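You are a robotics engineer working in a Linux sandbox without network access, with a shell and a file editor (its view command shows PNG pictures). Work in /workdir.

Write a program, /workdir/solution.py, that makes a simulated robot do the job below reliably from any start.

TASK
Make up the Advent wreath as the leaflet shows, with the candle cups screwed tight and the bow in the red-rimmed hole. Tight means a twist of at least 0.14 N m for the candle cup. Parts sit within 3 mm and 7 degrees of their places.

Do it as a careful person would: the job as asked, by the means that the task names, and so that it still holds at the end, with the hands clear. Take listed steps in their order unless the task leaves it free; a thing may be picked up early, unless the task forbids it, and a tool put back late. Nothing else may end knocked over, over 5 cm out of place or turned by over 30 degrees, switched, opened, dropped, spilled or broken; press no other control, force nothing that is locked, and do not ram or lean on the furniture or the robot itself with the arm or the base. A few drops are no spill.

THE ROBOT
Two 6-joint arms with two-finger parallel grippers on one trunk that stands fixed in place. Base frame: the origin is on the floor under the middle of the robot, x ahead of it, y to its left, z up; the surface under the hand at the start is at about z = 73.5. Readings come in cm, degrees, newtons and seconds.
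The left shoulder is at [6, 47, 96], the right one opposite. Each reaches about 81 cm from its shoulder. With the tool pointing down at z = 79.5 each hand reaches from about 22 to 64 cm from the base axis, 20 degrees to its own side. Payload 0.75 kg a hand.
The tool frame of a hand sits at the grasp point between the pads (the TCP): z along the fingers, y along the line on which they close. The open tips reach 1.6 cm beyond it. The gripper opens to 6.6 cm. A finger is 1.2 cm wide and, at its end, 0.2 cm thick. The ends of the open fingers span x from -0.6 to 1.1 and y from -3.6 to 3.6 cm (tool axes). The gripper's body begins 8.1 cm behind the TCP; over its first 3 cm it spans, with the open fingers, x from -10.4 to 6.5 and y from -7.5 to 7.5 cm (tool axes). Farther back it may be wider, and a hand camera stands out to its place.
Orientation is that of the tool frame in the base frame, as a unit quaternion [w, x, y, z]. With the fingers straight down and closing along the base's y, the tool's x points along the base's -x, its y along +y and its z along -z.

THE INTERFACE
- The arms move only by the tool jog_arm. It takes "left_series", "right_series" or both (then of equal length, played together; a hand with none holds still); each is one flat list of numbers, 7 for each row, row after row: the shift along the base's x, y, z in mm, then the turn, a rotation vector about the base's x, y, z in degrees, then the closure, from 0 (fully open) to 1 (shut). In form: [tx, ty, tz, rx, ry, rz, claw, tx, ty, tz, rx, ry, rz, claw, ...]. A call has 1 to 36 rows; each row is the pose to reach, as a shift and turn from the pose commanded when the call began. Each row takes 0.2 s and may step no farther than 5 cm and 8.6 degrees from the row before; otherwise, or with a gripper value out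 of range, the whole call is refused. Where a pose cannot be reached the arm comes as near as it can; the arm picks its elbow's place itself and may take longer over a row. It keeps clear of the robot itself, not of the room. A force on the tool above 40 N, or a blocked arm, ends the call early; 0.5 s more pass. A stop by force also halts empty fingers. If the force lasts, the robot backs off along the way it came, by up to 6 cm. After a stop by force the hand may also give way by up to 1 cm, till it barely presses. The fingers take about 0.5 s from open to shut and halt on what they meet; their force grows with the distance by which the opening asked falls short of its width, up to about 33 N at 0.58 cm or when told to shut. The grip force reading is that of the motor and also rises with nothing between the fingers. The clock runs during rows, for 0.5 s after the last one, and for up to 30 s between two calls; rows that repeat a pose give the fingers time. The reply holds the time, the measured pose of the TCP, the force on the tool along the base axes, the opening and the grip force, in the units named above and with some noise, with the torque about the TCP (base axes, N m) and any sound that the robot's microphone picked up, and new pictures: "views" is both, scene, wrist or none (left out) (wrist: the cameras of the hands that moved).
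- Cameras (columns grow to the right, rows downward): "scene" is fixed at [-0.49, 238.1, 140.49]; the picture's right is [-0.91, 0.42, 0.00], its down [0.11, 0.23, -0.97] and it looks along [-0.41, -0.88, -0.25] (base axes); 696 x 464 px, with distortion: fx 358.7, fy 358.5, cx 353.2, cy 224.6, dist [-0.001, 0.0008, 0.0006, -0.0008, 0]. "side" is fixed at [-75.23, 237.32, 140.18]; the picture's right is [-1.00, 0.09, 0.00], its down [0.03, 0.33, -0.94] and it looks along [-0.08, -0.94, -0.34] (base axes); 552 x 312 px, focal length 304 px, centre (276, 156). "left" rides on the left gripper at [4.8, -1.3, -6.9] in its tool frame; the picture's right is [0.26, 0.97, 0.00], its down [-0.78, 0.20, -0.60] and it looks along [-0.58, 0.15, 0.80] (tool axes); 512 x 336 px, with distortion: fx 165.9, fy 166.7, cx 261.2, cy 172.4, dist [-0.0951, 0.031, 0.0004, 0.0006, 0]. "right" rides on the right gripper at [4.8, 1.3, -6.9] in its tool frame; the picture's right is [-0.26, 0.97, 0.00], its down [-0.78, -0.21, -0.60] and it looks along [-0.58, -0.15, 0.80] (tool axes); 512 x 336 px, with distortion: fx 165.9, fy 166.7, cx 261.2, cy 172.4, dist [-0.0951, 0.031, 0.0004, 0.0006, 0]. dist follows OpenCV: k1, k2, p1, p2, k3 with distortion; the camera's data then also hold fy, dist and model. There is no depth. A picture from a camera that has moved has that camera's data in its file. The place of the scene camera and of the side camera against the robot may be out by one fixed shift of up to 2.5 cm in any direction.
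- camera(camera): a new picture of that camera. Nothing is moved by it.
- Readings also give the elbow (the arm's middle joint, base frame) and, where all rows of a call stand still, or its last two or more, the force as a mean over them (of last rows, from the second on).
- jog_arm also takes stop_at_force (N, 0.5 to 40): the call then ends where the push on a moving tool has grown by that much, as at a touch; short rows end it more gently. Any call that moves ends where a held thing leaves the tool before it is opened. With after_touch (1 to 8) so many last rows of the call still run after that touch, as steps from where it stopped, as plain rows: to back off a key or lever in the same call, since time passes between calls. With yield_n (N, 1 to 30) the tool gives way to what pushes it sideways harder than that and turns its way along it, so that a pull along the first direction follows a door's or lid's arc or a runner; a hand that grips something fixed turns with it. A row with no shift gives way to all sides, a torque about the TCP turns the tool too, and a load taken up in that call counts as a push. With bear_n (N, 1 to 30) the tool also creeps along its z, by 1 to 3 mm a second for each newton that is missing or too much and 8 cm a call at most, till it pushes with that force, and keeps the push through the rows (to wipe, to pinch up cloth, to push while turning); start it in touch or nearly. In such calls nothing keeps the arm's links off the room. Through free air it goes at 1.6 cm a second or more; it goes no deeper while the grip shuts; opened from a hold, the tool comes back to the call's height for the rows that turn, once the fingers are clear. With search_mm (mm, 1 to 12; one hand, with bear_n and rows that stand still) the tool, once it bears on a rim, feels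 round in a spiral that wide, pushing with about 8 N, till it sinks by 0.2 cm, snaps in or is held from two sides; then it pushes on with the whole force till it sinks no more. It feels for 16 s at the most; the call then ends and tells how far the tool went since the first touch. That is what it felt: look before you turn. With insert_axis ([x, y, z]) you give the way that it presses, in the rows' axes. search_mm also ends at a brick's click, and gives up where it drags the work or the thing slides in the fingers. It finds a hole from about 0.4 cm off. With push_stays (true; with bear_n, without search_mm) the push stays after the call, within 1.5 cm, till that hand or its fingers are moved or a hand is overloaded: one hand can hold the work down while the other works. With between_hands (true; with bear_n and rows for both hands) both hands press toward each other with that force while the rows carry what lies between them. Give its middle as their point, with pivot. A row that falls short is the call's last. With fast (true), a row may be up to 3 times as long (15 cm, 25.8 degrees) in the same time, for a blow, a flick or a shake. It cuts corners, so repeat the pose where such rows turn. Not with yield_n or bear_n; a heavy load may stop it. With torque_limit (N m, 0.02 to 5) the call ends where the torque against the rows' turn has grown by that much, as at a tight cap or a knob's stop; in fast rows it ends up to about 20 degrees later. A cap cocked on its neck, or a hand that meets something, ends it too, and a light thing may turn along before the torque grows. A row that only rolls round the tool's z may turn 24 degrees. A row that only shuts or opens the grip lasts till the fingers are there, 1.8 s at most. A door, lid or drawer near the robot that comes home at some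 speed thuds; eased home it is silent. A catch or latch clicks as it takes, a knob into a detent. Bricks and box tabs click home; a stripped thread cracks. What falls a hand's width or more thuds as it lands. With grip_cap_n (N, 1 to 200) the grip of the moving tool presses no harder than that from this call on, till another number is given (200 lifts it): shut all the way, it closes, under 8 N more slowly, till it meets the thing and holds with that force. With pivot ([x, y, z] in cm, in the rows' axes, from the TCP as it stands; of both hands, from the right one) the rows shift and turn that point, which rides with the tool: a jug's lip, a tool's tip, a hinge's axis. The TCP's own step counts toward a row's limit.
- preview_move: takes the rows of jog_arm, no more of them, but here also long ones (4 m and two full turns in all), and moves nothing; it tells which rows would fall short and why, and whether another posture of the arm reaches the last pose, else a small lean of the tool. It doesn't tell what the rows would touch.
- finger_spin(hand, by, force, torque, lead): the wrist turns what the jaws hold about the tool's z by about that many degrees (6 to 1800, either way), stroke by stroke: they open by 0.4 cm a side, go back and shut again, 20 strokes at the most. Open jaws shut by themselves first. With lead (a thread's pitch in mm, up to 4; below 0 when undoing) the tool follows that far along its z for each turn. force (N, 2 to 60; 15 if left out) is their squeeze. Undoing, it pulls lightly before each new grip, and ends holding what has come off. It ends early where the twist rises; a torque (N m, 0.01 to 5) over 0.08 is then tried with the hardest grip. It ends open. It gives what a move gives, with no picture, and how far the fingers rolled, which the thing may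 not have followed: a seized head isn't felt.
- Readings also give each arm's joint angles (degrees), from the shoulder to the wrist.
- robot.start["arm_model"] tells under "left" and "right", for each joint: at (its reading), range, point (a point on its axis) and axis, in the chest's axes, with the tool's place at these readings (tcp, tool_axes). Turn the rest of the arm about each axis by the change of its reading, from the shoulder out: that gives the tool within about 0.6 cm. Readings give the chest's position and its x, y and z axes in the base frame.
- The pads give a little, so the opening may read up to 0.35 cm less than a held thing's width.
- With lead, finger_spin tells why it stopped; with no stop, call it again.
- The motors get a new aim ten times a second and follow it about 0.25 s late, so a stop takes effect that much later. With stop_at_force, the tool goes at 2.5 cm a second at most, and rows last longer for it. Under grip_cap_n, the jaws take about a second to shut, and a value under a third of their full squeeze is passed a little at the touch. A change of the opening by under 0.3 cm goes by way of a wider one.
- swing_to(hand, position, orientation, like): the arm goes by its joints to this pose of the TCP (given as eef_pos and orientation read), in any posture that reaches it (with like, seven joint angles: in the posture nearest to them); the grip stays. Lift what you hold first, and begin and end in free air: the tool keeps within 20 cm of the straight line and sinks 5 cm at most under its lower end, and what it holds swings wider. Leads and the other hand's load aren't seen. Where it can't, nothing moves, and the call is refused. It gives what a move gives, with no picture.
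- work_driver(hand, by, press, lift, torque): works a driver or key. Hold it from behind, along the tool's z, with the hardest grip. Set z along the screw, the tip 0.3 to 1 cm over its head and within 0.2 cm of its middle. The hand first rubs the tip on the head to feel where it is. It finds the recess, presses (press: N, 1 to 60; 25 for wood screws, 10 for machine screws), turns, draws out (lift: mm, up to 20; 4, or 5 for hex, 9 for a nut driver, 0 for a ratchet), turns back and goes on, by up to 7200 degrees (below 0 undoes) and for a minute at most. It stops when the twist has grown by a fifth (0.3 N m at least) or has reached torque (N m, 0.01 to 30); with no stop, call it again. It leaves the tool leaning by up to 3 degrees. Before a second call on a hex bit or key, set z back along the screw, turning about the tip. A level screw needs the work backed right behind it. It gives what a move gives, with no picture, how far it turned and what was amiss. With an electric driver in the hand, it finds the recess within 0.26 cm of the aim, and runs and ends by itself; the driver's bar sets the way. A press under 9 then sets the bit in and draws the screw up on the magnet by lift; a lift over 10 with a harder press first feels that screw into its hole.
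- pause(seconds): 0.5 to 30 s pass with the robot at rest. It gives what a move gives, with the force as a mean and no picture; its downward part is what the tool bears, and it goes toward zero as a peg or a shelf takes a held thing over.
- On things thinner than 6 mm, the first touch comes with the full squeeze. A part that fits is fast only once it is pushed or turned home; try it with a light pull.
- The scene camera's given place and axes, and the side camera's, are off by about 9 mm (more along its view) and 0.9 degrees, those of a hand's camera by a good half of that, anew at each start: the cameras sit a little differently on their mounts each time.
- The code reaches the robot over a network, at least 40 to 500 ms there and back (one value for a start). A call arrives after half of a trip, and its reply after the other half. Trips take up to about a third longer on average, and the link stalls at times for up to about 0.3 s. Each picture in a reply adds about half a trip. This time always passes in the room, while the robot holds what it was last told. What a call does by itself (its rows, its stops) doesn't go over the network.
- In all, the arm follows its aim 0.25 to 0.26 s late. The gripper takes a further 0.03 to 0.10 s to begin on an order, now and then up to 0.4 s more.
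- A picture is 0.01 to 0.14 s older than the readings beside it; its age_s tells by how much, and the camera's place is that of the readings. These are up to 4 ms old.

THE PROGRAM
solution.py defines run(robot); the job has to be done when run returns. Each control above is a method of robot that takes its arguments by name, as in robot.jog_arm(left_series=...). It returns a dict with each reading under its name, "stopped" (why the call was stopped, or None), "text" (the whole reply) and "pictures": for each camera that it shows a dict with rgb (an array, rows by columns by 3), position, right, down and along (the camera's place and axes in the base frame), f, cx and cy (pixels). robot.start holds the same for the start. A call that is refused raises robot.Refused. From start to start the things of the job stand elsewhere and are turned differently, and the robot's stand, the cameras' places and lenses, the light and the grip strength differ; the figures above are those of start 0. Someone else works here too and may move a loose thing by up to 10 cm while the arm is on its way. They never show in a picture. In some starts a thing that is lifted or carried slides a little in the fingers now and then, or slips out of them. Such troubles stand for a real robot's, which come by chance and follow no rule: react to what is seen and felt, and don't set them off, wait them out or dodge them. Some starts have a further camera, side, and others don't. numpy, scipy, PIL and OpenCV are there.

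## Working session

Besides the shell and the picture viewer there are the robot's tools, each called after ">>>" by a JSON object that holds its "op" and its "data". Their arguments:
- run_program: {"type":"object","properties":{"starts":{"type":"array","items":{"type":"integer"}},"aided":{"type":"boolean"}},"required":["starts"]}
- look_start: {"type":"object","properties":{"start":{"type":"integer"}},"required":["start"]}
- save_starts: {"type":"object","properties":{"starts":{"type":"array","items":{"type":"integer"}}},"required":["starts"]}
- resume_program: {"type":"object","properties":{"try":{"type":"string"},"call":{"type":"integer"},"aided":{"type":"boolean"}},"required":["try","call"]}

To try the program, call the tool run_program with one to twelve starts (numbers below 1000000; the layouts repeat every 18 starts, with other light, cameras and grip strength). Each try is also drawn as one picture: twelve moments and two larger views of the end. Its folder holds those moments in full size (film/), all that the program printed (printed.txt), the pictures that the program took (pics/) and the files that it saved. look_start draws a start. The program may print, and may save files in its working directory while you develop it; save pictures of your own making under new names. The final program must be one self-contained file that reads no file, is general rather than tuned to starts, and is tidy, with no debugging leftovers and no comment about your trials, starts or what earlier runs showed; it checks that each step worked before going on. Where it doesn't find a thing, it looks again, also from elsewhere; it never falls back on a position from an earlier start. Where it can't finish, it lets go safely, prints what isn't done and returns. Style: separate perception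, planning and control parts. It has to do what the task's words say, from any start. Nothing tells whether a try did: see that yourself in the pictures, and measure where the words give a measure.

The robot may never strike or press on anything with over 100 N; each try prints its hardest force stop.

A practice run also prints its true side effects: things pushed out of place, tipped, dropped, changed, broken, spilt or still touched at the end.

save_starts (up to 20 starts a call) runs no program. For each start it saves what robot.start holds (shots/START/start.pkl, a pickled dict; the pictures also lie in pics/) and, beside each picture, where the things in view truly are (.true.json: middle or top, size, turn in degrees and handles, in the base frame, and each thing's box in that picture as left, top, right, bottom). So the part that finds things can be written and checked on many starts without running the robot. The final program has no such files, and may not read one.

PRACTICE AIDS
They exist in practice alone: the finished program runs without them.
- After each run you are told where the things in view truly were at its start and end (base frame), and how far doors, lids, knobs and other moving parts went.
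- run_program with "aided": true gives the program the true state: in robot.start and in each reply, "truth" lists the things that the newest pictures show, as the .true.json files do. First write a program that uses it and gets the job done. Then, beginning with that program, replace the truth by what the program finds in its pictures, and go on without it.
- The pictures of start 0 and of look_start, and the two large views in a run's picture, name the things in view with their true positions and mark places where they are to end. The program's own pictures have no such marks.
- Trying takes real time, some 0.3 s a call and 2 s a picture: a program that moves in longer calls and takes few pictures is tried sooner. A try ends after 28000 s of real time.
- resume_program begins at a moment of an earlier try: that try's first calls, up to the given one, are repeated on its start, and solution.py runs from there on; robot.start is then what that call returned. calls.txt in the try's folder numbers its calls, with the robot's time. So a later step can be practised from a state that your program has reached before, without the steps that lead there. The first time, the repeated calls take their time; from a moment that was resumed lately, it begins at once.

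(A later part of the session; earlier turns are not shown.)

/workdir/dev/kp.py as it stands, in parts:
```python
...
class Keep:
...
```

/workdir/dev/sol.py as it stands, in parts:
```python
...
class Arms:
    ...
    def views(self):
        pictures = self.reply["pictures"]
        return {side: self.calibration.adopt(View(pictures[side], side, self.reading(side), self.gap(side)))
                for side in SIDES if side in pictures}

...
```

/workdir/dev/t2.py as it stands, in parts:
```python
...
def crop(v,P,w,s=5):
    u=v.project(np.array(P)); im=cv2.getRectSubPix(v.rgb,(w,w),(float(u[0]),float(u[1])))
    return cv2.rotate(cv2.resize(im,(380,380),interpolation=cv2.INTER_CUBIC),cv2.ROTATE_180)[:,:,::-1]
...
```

```bash
cd /workdir; cat src/40_perception.py
```

```text
# ======================================================================
# Perception: the parts, by matching their outlines in several views
# ======================================================================

RANDOM = np.random.default_rng(0)
Optics = collections.namedtuple("Optics", "white sharpness")


def ramp(x, none, full):
    return np.clip((x - none) / (full - none), 0, 1)


def chroma(rgb):
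    """Redness, and green against magenta, which shadows leave unchanged."""
    r, g, b = np.moveaxis(np.log(rgb + 4), -1, 0)
    return r - g, 2 * g - r - b


def grain(rgb):
    """Texture in every direction at once, which straight edges lack."""
    grey = np.log(rgb.mean(axis=2) + 8)
    dx, dy = cv2.Sobel(grey, cv2.CV_32F, 1, 0) / 8, cv2.Sobel(grey, cv2.CV_32F, 0, 1) / 8
    xx, xy, yy = (cv2.GaussianBlur(product, (0, 0), 1.5) for product in (dx * dx, dx * dy, dy * dy))
    return np.sqrt(np.maximum((xx + yy) / 2 - np.hypot((xx - yy) / 2, xy), 0))


def material_maps(rgb, optics):
    """How much each pixel looks like each material."""
    rgb = rgb.astype(np.float32)
    smooth = cv2.GaussianBlur(rgb, (0, 0), 0.6)
    redness, tint = (channel - np.float32(level) for channel, level in zip(chroma(smooth), optics.white))
    blueness = -redness - tint
    warm = ramp(redness, -0.17, -0.09)
    red = ramp(redness, 0.35, 0.6) * ramp(tint, -0.3, -0.5) * ramp(blueness - redness, -0.25, -0.45)
    green = ramp(redness, -0.2, -0.32) * ramp(tint, 0.05, 0.2)
    gold = ramp(tint, 0.17, 0.33) * ramp(redness, -0.3, -0.2)
    glare = ramp(smooth[..., 1], 240, 250) * ramp(cv2.GaussianBlur(gold, (0, 0), 4), 0.1, 0.25)
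    wax = ramp(tint, -0.3, -0.45) * ramp(blueness - redness, -0.55, -0.35)
    violet = ramp(cv2.GaussianBlur(wax * (blueness - redness), (0, 0), 2) / (cv2.GaussianBlur(wax, (0, 0), 2) + 1e-3),
                  0.15, 0.3)
    brown = ramp(tint, -0.55, -0.4) * ramp(tint, -0.04, -0.1) * (1 - red)
    rough = ramp(grain(rgb), 0, 0.11 * optics.sharpness)
    scaly = np.clip(2.3 * rough + 2.8 * np.minimum(redness, 0.2) - 5.9 * tint - 1.17, 0, 1)
    sheen = ramp(tint, -0.15, -0.3) * ramp(cv2.GaussianBlur(wax, (0, 0), 3), 0.1, 0.25)
    maps = {"red": red, "gold": np.maximum(gold, glare), "wax": np.maximum(wax, sheen),
            "purple": wax * violet, "pink": wax * (1 - violet),
            "cone": scaly * ramp(redness, -0.1, -0.03) * ramp(redness, 0.57, 0.47) * ramp(tint, -0.42, -0.2),
            "wood": warm * ramp(tint, -0.02, 0.07) * ramp(tint, 0.5, 0.35),
            "rack": brown * ramp(blueness, 0.3, 0.2) * ramp(redness, -0.08, -0.02),
            "grey": ramp(blueness, 0.1, 0.17) * ramp(redness, -0.03, -0.09) * (1 - green),
            "green": green, "bare": 1 - green}
    return np.array([maps[material] for material in MATERIALS], np.float32)


def sample(image, pixels):
    """An image's values at any array of pixels; zero outside it."""
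    flat = np.clip(pixels, -9, 30000).astype(np.float32).reshape(-1, 2)
    padded = np.resize(flat, (len(flat) // 1000 + 1, min(len(flat), 1000), 2))
    values = cv2.remap(image, padded, None, cv2.INTER_LINEAR).reshape(-1, *image.shape[2:])
    return values[:len(flat)].reshape(pixels.shape[:-1] + image.shape[2:])


def optics_of(views, centre):
    """A camera's white balance, from the board inside the wreath, and its sharpness, from the wreath's needles."""
    circle = heading(np.arange(0, 360, 5))
    board = centre + np.vstack([radius * circle[::6] for radius in (1.5, 3.5, 5.5)])
    ring = centre + 2 * UP + np.vstack([radius * circle for radius in (RING - 1.5, RING + 1.5)])
    colours, needles = [], []
    for view in views:
        rgb, pixels = view.rgb.astype(np.float32), view.project(ring)
        colours += [colour for colour in sample(rgb, view.project(board)) if 100 < colour[0] < 250]
        needles += list(sample(grain(rgb), pixels)[green_mask(sample(rgb, pixels))])
    return Optics(np.median(chroma(np.array(colours)), axis=1), float(np.clip(np.median(needles) / 0.05, 0.45, 1)))


def covered(view, hulls):
    """The same view with the convex hulls of some sets of points struck from what it can see."""
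    mask = np.ones((view.height, view.width), np.uint8)
    for points in hulls:
        points = points[(points - view.place) @ view.axes[:, 2] > 0.5]
        if len(points) > 2:
            pixels = np.clip(view.project(points), -3000, 3000).astype(np.int32)
            cv2.fillConvexPoly(mask, cv2.convexHull(pixels), 0)
    view = copy.copy(view)
    view.clear = view.clear * cv2.erode(mask, np.ones((3, 3), np.uint8), borderValue=0)
    return view


def finger_hulls(place, axes, gap, signs=(1, -1)):
    return [place + finger_corners(gap, sign) @ axes.T for sign in signs]


def prepared(view, optics):
    """The view with its material maps, and a mask of what its own fingers leave clear."""
    view.maps = np.uint8(255 * material_maps(view.rgb, optics))
    view.clear = np.ones((view.height, view.width), np.uint8)
    return covered(view, finger_hulls(*view.tool, view.gap))


def outline_in(view, shape, centres, axes):
    """Outline pixels of many poses of a shape, their outward step per cm, their pieces and their lengths."""
    sight = view.place - centres
    facing = unit(sight - np.sum(sight * axes, axis=1)[:, None] * axes + 1e-5)
    frames = np.stack([facing, np.cross(axes, facing), axes], axis=1).astype(np.float32)
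    sections = []
    for station in shape.stations:
        slant = np.minimum(angle_between(sight - station * axes, axes), 179.9)
        sections.append(shape.outlines[(slant / 180 * Shape.SLANTS).astype(int)])
        sections[-1][..., 7] *= sections[-1][..., 2] * station >= 0
    rows = np.concatenate(sections, axis=1)
    points = centres[:, None].astype(np.float32) + rows[..., :3] @ frames
    pixels = view.project(points)
    outward = 10 * (view.project(points + 0.1 * rows[..., 3:6] @ frames) - pixels)
    return pixels, outward, rows[..., 6].astype(int), rows[..., 7], rows[..., 2] + shape.middle


def evidence(view, shape, centres, axes, reach, stem=1.5):
    """For each outline point: how well the picture supports it (about -1 to 1), and its weight.
    The end that goes into a hole counts stem times as much."""
    pixels, outward, pieces, lengths, heights = outline_in(view, shape, centres, axes)
    thin = np.array([profile[:, 1].max() < 0.6 for profile in shape.profiles])[pieces]
    pixel = unit(outward)
    step = np.where(thin[..., None], min(reach, 0.15), reach) * outward + 0.5 * pixel
    sheet = view.maps.reshape(-1, view.width)
    layer = np.stack([np.zeros_like(pieces), view.height * np.array(shape.materials)[pieces]], axis=-1)
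    inner, outer = (sample(sheet, pixels + layer + sign * step) / np.float32(255) for sign in (-1, 1))
    across = sample(view.rgb, pixels + 0.9 * pixel).astype(np.float32), sample(view.rgb, pixels - 0.9 * pixel)
    contrast = norm(across[0] - across[1]) / (norm(across[0] + across[1]) + 40)
    edge = contrast / (contrast + 0.06)
    support = 0.6 * (inner - outer) + 0.5 * (inner - 0.8) + 1.2 * (edge - 0.45)
    seen = sample(view.clear, pixels - step) * sample(view.clear, pixels + step)
    return support, lengths * seen * np.where(heights < shape.shank, stem, 1)


def match(shape, views, centres, axes, reach, stem=1.5):
    """Total support of many poses of a shape, in cm of outline."""
    axes = np.broadcast_to(axes, centres.shape)
    return sum(np.sum(np.multiply(*evidence(view, shape, centres, axes, reach, stem)), axis=1) for view in views)


def quality(part, views, stem=1.5):
    """Mean support along the outline that the views show; less if they show little of it."""
    found = [evidence(view, part.shape, part.centre[None], part.axis[None], 0.2, stem) for view in views]
    whole = part.shape.outlines[..., 7].sum(axis=1).mean()
    return sum(np.sum(support * weights) for support, weights in found) / (
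        sum(np.sum(weights) for _, weights in found) + 0.2 * whole)


def breed(score, guesses, shake, rounds=14, brood=160):
    """Improve guesses by mixing the best; score(guesses, reach) looks ever closer. Returns the best and its score."""
    for left in np.linspace(1, 0, rounds):
        scores = score(guesses, 0.06 + 0.24 * left)
        best = guesses[np.argsort(-scores)[:int(10 + 22 * left)]]
        a, b, c = best[RANDOM.integers(len(best), size=(3, brood))]
        noise = RANDOM.normal(size=a.shape) * (0.012 + 0.13 * left ** 2) * shake
        guesses = np.vstack([best, a + RANDOM.uniform(0, 0.8, (brood, 1)) * (b - c) + noise])
    return best[norm(best - best[0]) < 0.3].mean(axis=0), scores.max()


def fit(kind, views, centres, axes, prior, upright=False, stem=1.5):
    """The pose of a part that the views and a prior support most, starting from guesses. Returns it and its score."""
    shape = SHAPES[kind]
    lever = max(shape.middle - 1, 2.0)

    def score(poses, reach):
        places, pointers = poses[:, :3], unit(poses[:, 3:])
        slack = (norm(poses[:, 3:]) - lever) ** 2
        return match(shape, views, places, pointers, reach, stem) + prior(places, pointers) - slack

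    guesses = np.hstack([centres, lever * np.broadcast_to(UP if upright else axes, centres.shape)])
    best, total = breed(score, guesses, np.repeat([1, 0 if upright else 1.5], 3))
    part = Part(kind, best[:3], best[3:])
    part.quality = quality(part, views, min(stem, 1.5))
    return part, total


def scatter(spread, count=500):
    return RANDOM.normal(size=(count, 3)) * spread


def among(view, kind, near, rivals):
    """A view of a part near a point, less the rivals that hide it or that it can't be told from."""
    material = SHAPES[kind].materials[-1]
    return covered(view, [hull for rival in rivals for hull in rival.hull(0.1) if norm(rival.centre - near) < 20 and (
        rival.shape.materials[-1] == material or norm(rival.centre - view.place) < norm(near - view.place))])


def fit_resting(kind, views, near, world, rivals):
    """A part near a given point and among some rivals, which lies anyhow or stands upright, maybe in a hole."""
    shape = SHAPES[kind]
    views = [among(view, kind, near, rivals) for view in views]
    rivals = [rival for rival in rivals if norm(rival.centre - near) < 10]
    steep = (0.95, 0.99) if kind in PICKS else (0.7, 0.87)
    highest = world.RIM + 1.2 if world.on_wreath(near) else 0
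    plain, level = world.plain_board(near), 0.25 if world.at_edge(near) else 1

    def prior(centres, axes):
        lowest, upright = centres[:, 2] - shape.depth(axes) - world.board, axes[:, 2] > 0.999
        floating = np.where(upright, 5 * len(views) * np.clip(lowest - highest - 0.6, 0, 0.8),
                            1.5 * np.clip(lowest - highest - 0.7, 0, 2))
        unstable = ramp(axes[:, 2], *steep) + (kind == "cup") * ramp(np.abs(axes[:, 2] - 0.15), 0.35, 0.25)
        toppling = 2 * level * len(views) * unstable * ~upright
        crowding = sum(np.maximum(0.8 * shape.width - rival.distance(centres), 0) for rival in rivals)
        ungrounded = 12 * np.maximum(-1.3 - lowest, 0) + 3 * plain * ~upright * ramp(np.abs(lowest), 0.2, 0.7)
        inverted = (axes[:, 2] < -0.7) * (40 if kind in CANDLES else 3)
        unrooted = (kind in CANDLES and not highest) * upright * ((lowest - 0.25) / 0.25) ** 2
        return (-ungrounded - floating - toppling - inverted - unrooted - 8 * crowding
                - 3 * np.maximum(norm(centres - near) - 0.6 * shape.middle, 0))

    starts = np.repeat([near, np.r_[near[:2], world.board + shape.middle]], 250, axis=0)
    best, most = fit(kind, views, starts + scatter(0.7), UP, prior, upright=True, stem=0)
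    most += (1.5 if kind == "cup" else 0.3 * shape.middle) * len(views)
    centre, spread = near, 0.7
    for _ in range(3):
        part, support = fit(kind, views, centre + scatter(spread, 700), unit(scatter(1, 700)), prior)
        if support > most:
            best, most = part, support
        centre, spread = best.centre, 0.08 if kind in BAUBLES else 0.3
    return best


def fit_seated(seat, views, rivals):
    """An upright part at about its seat."""
    views = [among(view, seat.kind, seat.centre, rivals) for view in views]
    return fit(seat.kind, views, seat.centre + scatter(0.4), UP,
               lambda centres, axes: -2 * norm(centres - seat.centre) ** 2, upright=True, stem=0)[0]


def fit_held(expected, views, tool, spread):
    """A part in the fingers, within about a spread (cm) of where it is expected. The flat pads set a cup or a candle
    straight between them, and a cup seldom shifts along its axis or leans."""
    place, axes = tool
    own = frame(expected.axis, axes[:, 1])

    def prior(centres, pointers):
        grasp = centres + np.sum((place - centres) * pointers, axis=1)[:, None] * pointers
        aside, shift = (grasp - place) @ axes[:, 1], centres - expected.centre
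        straight = (aside / 0.14) ** 2 + (pointers @ axes[:, 1] / 0.03) ** 2
        if expected.kind == "cup":
            return -(straight + (shift @ own[:, 0] / spread) ** 2
                     + np.log1p((shift @ own[:, 2] / 0.12) ** 2) / 2 + np.log1p((pointers @ own[:, 0] / 0.03) ** 2) / 2)
        return -((straight if expected.kind in CANDLES else (aside / 0.5) ** 2) + (norm(shift) / (2 * spread)) ** 2
                 + (norm(pointers - expected.axis) * 1.5 / spread) ** 2)

    guesses = expected.centre + scatter(spread / 2, 800), unit(expected.axis + scatter(spread / 3, 800))
    return fit(expected.kind, views, *guesses, prior, stem=3.0)[0]


def offset_of(part, view, within):
    """The shift across the line of sight that lays a known part on its picture, and how well it then fits."""
    across, stem = np.array(basis(unit(part.centre - view.place))), 1.5 * (part.tilt > 1)

    def score(shifts, reach):
        support = match(part.shape, [view], part.centre + shifts @ across, part.axis, reach, stem)
        return support - (norm(shifts) / within) ** 2

    steps = np.arange(-within, within + 0.01, 0.1)
    shift = breed(score, np.array(list(itertools.product(steps, steps))), 0.5, rounds=8, brood=80)[0] @ across
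    return shift, quality(part.moved(shift, np.eye(3)), [view], stem)


def consensus(views, points, materials):
    """How much the views agree that points are of each material, and how many views' worth see them."""
    total, weight = 0, 0
    for view in views:
        pixels, offset = view.project(points), view.place - points
        share = sample(view.clear, pixels) * ramp(norm(offset), 50, 28) * ramp(offset[..., 2] / norm(offset), 0.3, 0.7)
        total = total + share * [sample(view.maps[MATERIALS.index(name)], pixels) / 255 for name in materials]
        weight = weight + share
    return total / (weight + 0.1), weight


def best_views(views, point, count=4):
    """The nearest views that show all round a point, from different sides."""
    ring = point + np.vstack([2.2 * heading(np.arange(0, 360, 45)), [UP, -UP]])
    costs = np.array([norm(view.place - point) + 60 * (1 - sample(view.clear, view.project(ring)).mean())
                      for view in views])
    sights = unit([view.place - point for view in views])
    chosen = []
    while len(chosen) < count and costs.min() < (50 if len(chosen) < 2 else 42):
        chosen.append(costs.argmin())
        costs += 10 * ramp(angle_between(sights, sights[chosen[-1]]), 25, 5)
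        costs[chosen[-1]] = np.inf
    return [views[index] for index in chosen]


LOOKS = {"red": ("red", "bow"), "gold": ("gold", "cup"), "cone": ("cone",), "purple": ("purple",), "pink": ("pink",)}


def without(views, parts, margin=0.25):
    return [covered(view, [hull for part in parts for hull in part.hull(margin)]) for view in views]


def sightings_of(views, world, kinds, spare):
    """Kinds and points at which the views agree on a part's material, with some spare ones for false alarms."""
    looks = {material: [kind for kind in alike if kind in kinds] for material, alike in LOOKS.items()}
    levels = world.board + np.array([0.7, 1.9, 3.3, 4.7, 7.0, 10.0])
    grid = np.stack(np.meshgrid(*(np.arange(low, high, 0.5) for low, high in world.area.T), levels,
                                indexing="ij"), axis=-1)
    votes, weight = consensus(views, grid, list(looks))
    open_air = (world.fixed_distance(grid.reshape(-1, 3)).reshape(weight.shape) > 0.3) * ramp(weight, 0.5, 1.2)
    for (material, alike), vote in zip(looks.items(), votes):
        vote = ndimage.gaussian_filter(vote * open_air, (1.3, 1.3, 0))
        vote[..., -2] = 1.2 * vote[..., -3:].mean(axis=-1) * (material in CANDLES)
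        vote[..., -1] = 0
        peaks = (vote == ndimage.maximum_filter(vote, (5, 5, 11))) & (vote > 0.25)
        points = grid[peaks][np.argsort(-vote[peaks])][:spare + 2 * sum(kinds[kind] for kind in alike)]
        yield from itertools.product(alike, points)


def detect(views, world, wanted):
    """Loose parts that the world doesn't know yet; wanted counts how many of each kind there may be."""

    def fitted(kind, point, rivals):
        near = best_views(views, point, 6 if kind in CANDLES else 5)
        part = fit_resting(kind, near, point, world, rivals) if len(near) > 1 else Part(kind, point, UP, 0)
        if kind in CANDLES and part.quality > 0:
            part.quality *= kind == CANDLES[consensus(near, part.spheres()[0], CANDLES)[0].sum(axis=1).argmax()]
        return part

    parts = []
    for least, spare in ((0.5, 5), (0.4, 8), (0.33, 12)):
        known = world.parts() + parts
        lacking = wanted - collections.Counter(part.kind for part in parts)
        if not lacking:
            break
        found = [fitted(kind, point, known)
                 for kind, point in sightings_of(without(views, known), world, lacking, spare)
                 if all(part.distance(point) > 0.3 for part in known)]
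        for part in sorted(found, key=lambda part: -part.quality):
            apart = all(max(rival.distance(part.centre), part.distance(rival.centre)) > 0.5 for rival in known + parts)
            if part.quality > least and apart and sum(rival.kind == part.kind for rival in parts) < wanted[part.kind]:
                parts.append(part)
    for index, part in enumerate(parts):
        parts[index] = fitted(part.kind, part.centre, world.parts() + parts[:index] + parts[index + 1:])
    return [part for part in parts if part.quality > 0.3]


def recheck(views, world, parts):
    """Bring some loose parts up to date where the views show them well, and drop those that are gone."""
    for part in parts:
        near = best_views(views, part.centre, 5)
        if len(near) > 1:
            found = fit_resting(part.kind, near, part.centre, world, world.parts(part))
            trace("    recheck", part.kind, found.centre - part.centre, round(part.quality, 2), round(found.quality, 2))  # dev
            if found.quality > max(0.45, 0.8 * part.quality):
                world.loose[world.loose.index(part)] = found
            elif found.quality < 0.2:
                world.loose.remove(part)


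def showing(view, points, places=None, axes=None):
    """How well a view shows some points or, with tool poses, how well like views from there would."""
    if places is None:
        places, axes = view.tool[0][None], view.tool[1][None]
    turns = axes @ view.tool[1].T
    moved = view.tool[0] + (points - places[:, None]) @ turns
    sights = (view.place - moved) @ np.swapaxes(turns, 1, 2)
    clear = sample(cv2.erode(view.clear, np.ones((19, 19), np.uint8), borderValue=0), view.project(moved))
    return clear * ramp(norm(sights), 42, 28) * ramp(unit(sights)[..., 2], 0.5, 0.7), unit(sights)


def novelty(sights, earlier):
    """How much views along some sights add to earlier ones, given as what they showed and their sights."""
    fresh = 1.0
    for shown, theirs in earlier:
        fresh = fresh * (1 - 0.8 * shown * ramp(np.sum(sights * theirs, axis=-1), 0.87, 0.985))
    return fresh


def hints(views, world, points):
    """How much some points' surroundings look as if a part lay there that the world doesn't know."""
    level = world.level(1.6)[::2, ::2]
    views = without(views, world.parts(), 0.5)
    (*colours, cone), _ = consensus(views, level, ["red", "gold", "purple", "pink", "cone"])
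    vote = np.maximum(sum(colours), 0.8 * cone) * (world.fixed_distance(level.reshape(-1, 3)) > -3).reshape(cone.shape)
    vote = ndimage.maximum_filter(ndimage.gaussian_filter(np.float32(vote), 1.5), 9)
    return ramp(sample(vote, (points[:, 1::-1] - world.area[0, ::-1]) / (2 * world.CELL)), 0.2, 0.4)


def fit_wreath(views, world, slide, twist):
    """The shift and turn of the wreath, within given bounds, that lay its marks and parts on the views."""
    groups = collections.defaultdict(list)
    for index in range(len(SITES)):
        groups[world.topmost(index).kind].append(world.topmost(index).centre - world.centre)

    def score(guesses, reach):
        total = -np.sum((guesses / [slide, slide, RING * twist * RAD]) ** 2, axis=1)
        for kind, offsets in groups.items():
            turned = apply(about_z(guesses[:, 2, None] / RING / RAD), offsets)
            centres = world.centre + turned + guesses[:, None] * [1, 1, 0]
            support = match(SHAPES[kind], views, centres.reshape(-1, 3), UP, reach, 0) / SHAPES[kind].width
            total += support.reshape(len(guesses), -1).sum(axis=1)
        return total

    guesses = RANDOM.uniform(-1, 1, (700, 3)) * [slide, slide, RING * twist * RAD]
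    x, y, arc = breed(score, guesses, 1.0, rounds=8, brood=60)[0]
    return np.array([x, y, 0]), arc / RING / RAD


def ring_centre(views, world):
    """Where the green ring lies, however far it was moved."""
    (green,), _ = consensus(views, world.level(2.0), ["green"])
    radius = np.hypot(*np.mgrid[-70:71, -70:71]) * world.CELL
    band = np.float32(np.abs(radius - RING) < 2.7) - 0.7 * np.float32(np.abs(np.abs(radius - RING) - 4.2) < 1)
    overlap = cv2.filter2D(np.float32(green), -1, band, borderType=cv2.BORDER_CONSTANT)
    return np.r_[world.cells[np.unravel_index(overlap.argmax(), overlap.shape)], world.centre[2]]
```

```bash
cd /workdir; cat src/20_shapes.py; cat dev/viz.py dev/ins.py
```

```text
# ======================================================================
# Models of the parts and of the hand
# ======================================================================

MATERIALS = ("red", "gold", "cone", "wood", "wax", "purple", "pink", "rack", "grey", "green", "bare")


def dome(middle, radius, angles):
    return [(middle + radius * np.sin(angle * RAD), radius * np.cos(angle * RAD)) for angle in angles]


class Shape:
    """A solid of revolution: convex pieces of (height, radius), stacked from the end that goes into the wreath."""

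    SLANTS = 60

    def __init__(self, middle, pieces, spacing=0.3, shank=2.3):
        self.middle, self.spacing, self.shank = middle, spacing, shank
        self.materials = [MATERIALS.index(material) for material, _ in pieces]
        self.profiles = [np.array(profile, float) - [middle, 0] for _, profile in pieces]
        self.profile = np.vstack(self.profiles)
        self.width = self.profile[:, 1].max()
        self.top = self.profile[:, 0].max()
        # The two ends of a long shape are seen from different slants.
        self.stations = (0.5 - middle, self.top - 1) if self.top > 5 else (0,)

    def radius(self, height):
        """Radius at heights counted from the middle."""
        return np.max([np.interp(height, *profile.T, left=0, right=0) for profile in self.profiles], axis=0)

    def depth(self, axes):
        """How far the lowest point lies under the middle."""
        rise = axes[..., 2:]
        return np.max(self.profile[:, 1] * np.sqrt(1 - np.minimum(rise ** 2, 1)) - self.profile[:, 0] * rise, axis=-1)

    def silhouette(self, slant):
        """Visible outline seen from a slant to the axis: rows of point, normal, piece and length."""
        plane = np.array([[-np.cos(slant), 0, np.sin(slant)], [0, 1, 0]])
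        ways = heading(np.arange(1.5, 360, 3))[:, :2]
        normals = ways @ plane
        outward = unit(normals[:, :2])
        reaches = [np.c_[normals[:, 2], norm(normals[:, :2])] @ profile.T for profile in self.profiles]
        rows = []
        for piece, (profile, reach) in enumerate(zip(self.profiles, reaches)):
            height, radius = profile[reach.argmax(axis=1)].T
            corners = np.c_[outward * radius[:, None], height]
            corners = np.vstack([corners, corners[:1]])
            run = np.r_[0, np.cumsum(norm(np.diff(corners @ plane.T, axis=0)) + 1e-9)]
            count = int(run[-1] / (self.spacing * (0.6 if radius.max() < 0.6 else 1))) + 1
            stations = (np.arange(count) + 0.5) * run[-1] / count
            points, ahead, behind = (np.transpose([np.interp(stations + lead, run, column, period=run[-1])
                                                   for column in corners.T]) for lead in (0, 0.08, -0.08))
            normal = unit((ahead - behind) @ plane.T)[:, ::-1] * [1, -1] @ plane
            seen = np.ones(count, bool)
            for neighbour, (its_profile, its_reach) in enumerate(zip(self.profiles, reaches)):
                if neighbour != piece:
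                    covers = (points @ normals.T < its_reach.max(axis=1) + 0.04).all(axis=1)
                    hides = (neighbour > piece) == (slant < np.pi / 2) or abs(slant - np.pi / 2) < 0.2
                    joins = norm(points[:, :2]) < np.interp(points[:, 2], *its_profile.T, left=0, right=0)
                    seen &= ~(covers & (hides or self.materials[neighbour] == self.materials[piece]) | joins)
            rows.append(np.c_[points, normal, np.full(count, piece), np.full(count, run[-1] / count)][seen])
        return np.vstack(rows)

    def outlines(self):
        """Silhouettes for all slants, padded with rows of no length."""
        found = [self.silhouette((step + 0.5) * np.pi / self.SLANTS) for step in range(self.SLANTS)]
        table = np.zeros((self.SLANTS, max(map(len, found)), 8), np.float32)
        for step, rows in enumerate(found):
            table[step, :len(rows)] = rows
        return table

    def field(self):
        """Distance from the surface over height and radius, in cells of half a millimetre."""
        return 0.05 * signed_distance(np.arange(0, 12, 0.05) < self.radius(np.arange(-12, 12, 0.05))[:, None])


STEM = ("wood", [(0, 0.05), (0.22, 0.285), (2.4, 0.285)])
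CAP = ("gold", [(2.2, 0.48), (2.9, 0.48)])
BALL = dome(4.22, 1.6, range(-90, 91, 6))
CANDLE = [(0, 0.88), (0.5, 1.05), (11.7, 1.05), (12.9, 0.25)]
SHAPES = {
    "cup": Shape(2.3, [("gold", [(0, 1.0), (0.95, 1.0)]), ("gold", [(0.87, 1.88), (1.05, 1.9)]),
                       ("gold", [(1.0, 1.32), (3.3, 1.32)])], shank=-1),
    "bow": Shape(3.2, [STEM, ("red", [(2.2, 1.6), (2.5, 2.5), (3.1, 2.68), (3.9, 2.35), (4.7, 1.55), (5.15, 0.6)])],
                 0.4),
    "cone": Shape(3.5, [STEM, ("cone", [(2.2, 0.6), (2.5, 1.15), (2.9, 1.43), (3.5, 1.53), (4.2, 1.43), (5.0, 1.18),
                                        (5.8, 0.82), (6.35, 0.42)])]),
    "gold": Shape(4.22, [STEM, CAP, ("gold", BALL)]),
    "red": Shape(4.22, [STEM, CAP, ("red", BALL)]),
    "purple": Shape(6.5, [("wax", CANDLE)], 0.4),
    "pink": Shape(6.5, [("wax", CANDLE)], 0.4),
    "hole": Shape(0, [("bare", [(-0.02, 0.65), (0, 0.65)])], 0.15, -1),
    "disc": Shape(0, [("bare", [(-0.02, 0.9), (0, 0.9)])], 0.18, -1),
}
BAUBLES = ("gold", "red")
PICKS = ("bow", "cone") + BAUBLES
CANDLES = ("purple", "pink")


class Part:
    """A part's kind, the place of its middle, and its axis, which points away from its foot."""

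    def __init__(self, kind, centre, axis, quality=1.0):
        self.kind, self.shape, self.quality = kind, SHAPES[kind], quality
        self.centre, self.axis = np.array(centre, float), unit(axis)

    @property
    def foot(self):
        return self.centre - self.shape.middle * self.axis

    @property
    def tilt(self):
        return angle_between(self.axis, UP)

    def moved(self, place, axes):
        """The same part, taken from a frame's own axes into the frame's surroundings."""
        return Part(self.kind, place + axes @ self.centre, axes @ self.axis, self.quality)

    def within(self, place, axes):
        return self.moved(-axes.T @ place, axes.T)

    def distance(self, points):
        """From the part's surface, for points within 12 cm of it."""
        offset = points - self.centre
        height = offset @ self.axis
        radius = np.sqrt(np.maximum(np.sum(offset * offset, axis=-1) - height ** 2, 0))
        field = self.shape.field
        return field[np.clip((height + 12.025) / 0.05, 0, len(field) - 1).astype(int),
                     np.minimum(radius / 0.05 + 0.5, field.shape[1] - 1).astype(int)]

    def spheres(self):
        """Centres and radii of spheres that stand in for the part."""
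        heights = np.linspace(0.3 - self.shape.middle, self.shape.top - 0.5, 7)
        return self.centre + heights[:, None] * self.axis, self.shape.radius(heights)

    def hull(self, margin=0.0):
        """Points round each convex piece of the part."""
        circle = heading(np.arange(0, 360, 30))[:, :2] @ basis(self.axis)
        return [np.vstack([self.centre + (height + sign * margin) * self.axis + (radius + margin) * circle
                           for height, radius in profile for sign in (1, -1)]) for profile in self.shape.profiles]


def standing(kind, foot):
    return Part(kind, foot + SHAPES[kind].middle * UP, UP)


def finger_section(z):
    """A finger's extent along the tool's x, and its thickness, at a level along the tool's z."""
    return (np.interp(z, [-6.3, 1.5], [-3.3, -0.6]), np.interp(z, [-7.3, -3.8, 1.5], [2.3, 2.8, 1.05]),
            np.interp(z, [-5.1, 1.5], [2.7, 0.2]))


def finger_corners(gap, sign):
    z = np.linspace(-7.3, 1.5, 12)
    low, high, thickness = finger_section(z)
    return np.vstack([np.c_[x, sign * (gap / 2 + share * thickness), z] for x in (low, high) for share in (0, 1)])


@functools.cache
def hand_spheres(gap):
    """Centres (tool frame) and radii of spheres that enclose the hand, with more room far from the tips."""
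    rows = [(-0.5, y, -9.4, 3.2) for y in (-5.6, -1.9, 1.9, 5.6)] + [(0, 0, z, 4.2) for z in (-13, -16.5, -20)]
    rows += [(x, y, z, 3.1) for x, z in ((-8.2, -10.3), (-6.5, -12)) for y in (-0.8, 0.8)]
    rows += [(5, y, -7.7, 2.1) for y in (-1.2, 1.2)]
    for z in (1.4, 0.8, 0, -1, -2.2, -3.6, -5.3):
        low, high, thickness = finger_section(z)
        for x in np.linspace(low + thickness / 2, high - thickness / 2, 3):
            rows += [(x, sign * (gap + thickness) / 2, z, thickness / 2 + 0.06 * (1.5 - z)) for sign in (1, -1)]
    rows = np.array(rows, float)
    return rows[:, :3], rows[:, 3]
from cache import *
import time
KIND={'pine cone pick':'cone','red bauble pick':'red','gold bauble pick':'gold','bow pick':'bow','candle cup':'cup','purple candle':'purple','pink candle':'pink'}
KIT={'cup':4,'bow':1,'cone':4,'gold':2,'red':2,'purple':3,'pink':1}
def crop(v,c,half=4.5,size=190,parts=(),m=None):
    p=v.project(c); k=norm(v.project(c+0.1*basis(unit(c-v.place))[0])-p)*10; s=size/(2*half*k)
    M=np.array([[s,0,size/2-s*p[0]],[0,s,size/2-s*p[1]]])
    src=v.rgb[:,:,::-1] if m is None else cv2.cvtColor(v.maps[m],cv2.COLOR_GRAY2BGR)
    im=cv2.warpAffine(np.ascontiguousarray(src),M,(size,size),flags=cv2.INTER_CUBIC)
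    if hasattr(v,'clear'):
        cl=cv2.warpAffine(v.clear,M,(size,size)); im[cl==0]=im[cl==0]*0.6+np.array([50,0,0])
    for part in parts:
        px,out,pc,ln,hh=outline_in(v,part.shape,part.centre[None],part.axis[None])
        for q in px[0][ln[0]>0]:
            q=M@[*q,1]; cv2.circle(im,tuple(np.int32(np.clip(q,-999,999)*4)),3,(255,255,0),-1,cv2.LINE_AA,2)
    return im
def loaded(run):
    kin,cal,V,T=load(run)
    b={s:board_chroma([v for v in V if v.side==s and v.i<=17],cal.values[:3]-3*UP) for s in SIDES}
    return kin,cal,[prepared(v,b[v.side]) for v in V],T
def worldmap(w,V,ppc=5):
    xs=np.arange(w.area[1,0],w.area[0,0],-1/ppc); ys=np.arange(w.area[1,1],w.area[0,1],-1/ppc)
    P=np.stack(np.broadcast_arrays(xs[:,None],ys[None],w.board+2),-1); acc=0;ww=1e-9
    for v in V:
        px=v.project(P); d=P-v.place; k=sample(v.clear,px)*(-d[...,2]/norm(d))**12/norm(d)**2
        acc=acc+sample(v.rgb,px)*k[...,None]; ww=ww+k
    im=np.uint8(acc/ww[...,None])[:,:,::-1].copy(); F=P.reshape(-1,3)
    def con(m,col): cv2.drawContours(im,cv2.findContours(np.uint8(m.reshape(P.shape[:2])),cv2.RETR_LIST,1)[0],-1,col,1)
    con(w.slab_distance(F,w.to_rack,w.board+2.5)<0.05,(0,0,255)); con(w.slab_distance(F,w.to_board,99)<0.05,(255,0,0)); con(w.fixed_distance(F)<0,(0,255,0))
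    to=lambda p:(int((w.area[1,1]-p[1])*ppc),int((w.area[1,0]-p[0])*ppc))
    for p in w.parts():
        cv2.line(im,to(p.centre),to(p.foot),(255,255,0),1); cv2.putText(im,'%s%d'%(p.kind[:2],p.tilt),to(p.centre+[2,2,0]),0,0.35,(0,0,0),1)
    return im
def tcentre(p): return p.foot+p.axis*(p.shape.middle+p.shape.top)/2
def compare(w,T):
    used=set()
    for t in T:
        k=KIND.get(t['name']); 
        if k is None: continue
        c=[(norm(tcentre(p)-t['centre']),i) for i,p in enumerate(w.loose) if p.kind==k]
        d,i=min(c) if c else (99,None)
        if d>2.5: print('   MISSING',k,t['centre'],t['tilt'])
        else:
            used.add(i); p=w.loose[i]
            if abs(p.tilt-t['tilt'])>14: print('   TILT',k,t['centre'],t['tilt'],round(p.tilt),round(p.quality,2))
    print('   extra',[(p.kind,p.centre,round(p.quality,2)) for i,p in enumerate(w.loose) if i not in used],'minq',round(min(p.quality for p in w.loose),2))
import sys
from kp import *
run=sys.argv[1]; K=Keep(run); rows=[]
for i in map(int,sys.argv[2:]):
    V,found,part,rivals=K[i]; T=[]
    for v in V[:4]:
        c=v.project(found.centre); s=5
        M=np.float32([[s,0,150-s*c[0]],[0,s,125-s*c[1]]]); im=cv2.warpAffine(v.rgb,M,(300,250),flags=cv2.INTER_CUBIC)
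        px,_,_,ln,_=outline_in(v,found.shape,found.centre[None],found.axis[None])
        for p in px[0][ln[0]>0]: cv2.circle(im,tuple(int(x) for x in M@[*p,1]),1,(0,255,255),-1)
        T.append(im)
    T+=[T[0]*0]*(4-len(T)); rows.append(np.hstack(T))
cv2.imwrite('/tmp/w/ins.png',np.vstack(rows)[...,::-1])
```

```bash
cd /workdir/dev; export OMP_NUM_THREADS=1; mkdir -p /tmp/w; cat > b1.py <<'E'
from kp import *
K=Keep('028_start55'); rows=[]
def row(views,part):
    T=[crop(v,part.centre,5.5,240,[part]) for v in views[:2]]
    T+=[crop(v,part.centre,5.5,240,[],0) for v in views[:2]]
    T+=[T[0]*0]*(4-len(T)); return np.hstack(T)
V,f,p,r=K[29]; rows.append(row(V,f))
V,f=K[30]; rows.append(row(V,f))
V,f,p,r=K[33]; rows.append(row(V,f))
V,f=K[34]; rows.append(row(V,f))
V,f=K[36]; rows.append(row(V,f))
V,f=K[41]; rows.append(row(V,f))
cv2.imwrite('/tmp/w/a.png',np.vstack(rows))
print(K.optics)
E
python3 b1.py
```

```text
{'left': Optics(white=array([0.14, 0.09], dtype=float32), sharpness=1.0), 'right': Optics(white=array([0.15, 0.11], dtype=float32), sharpness=0.6762512922286987)}
```

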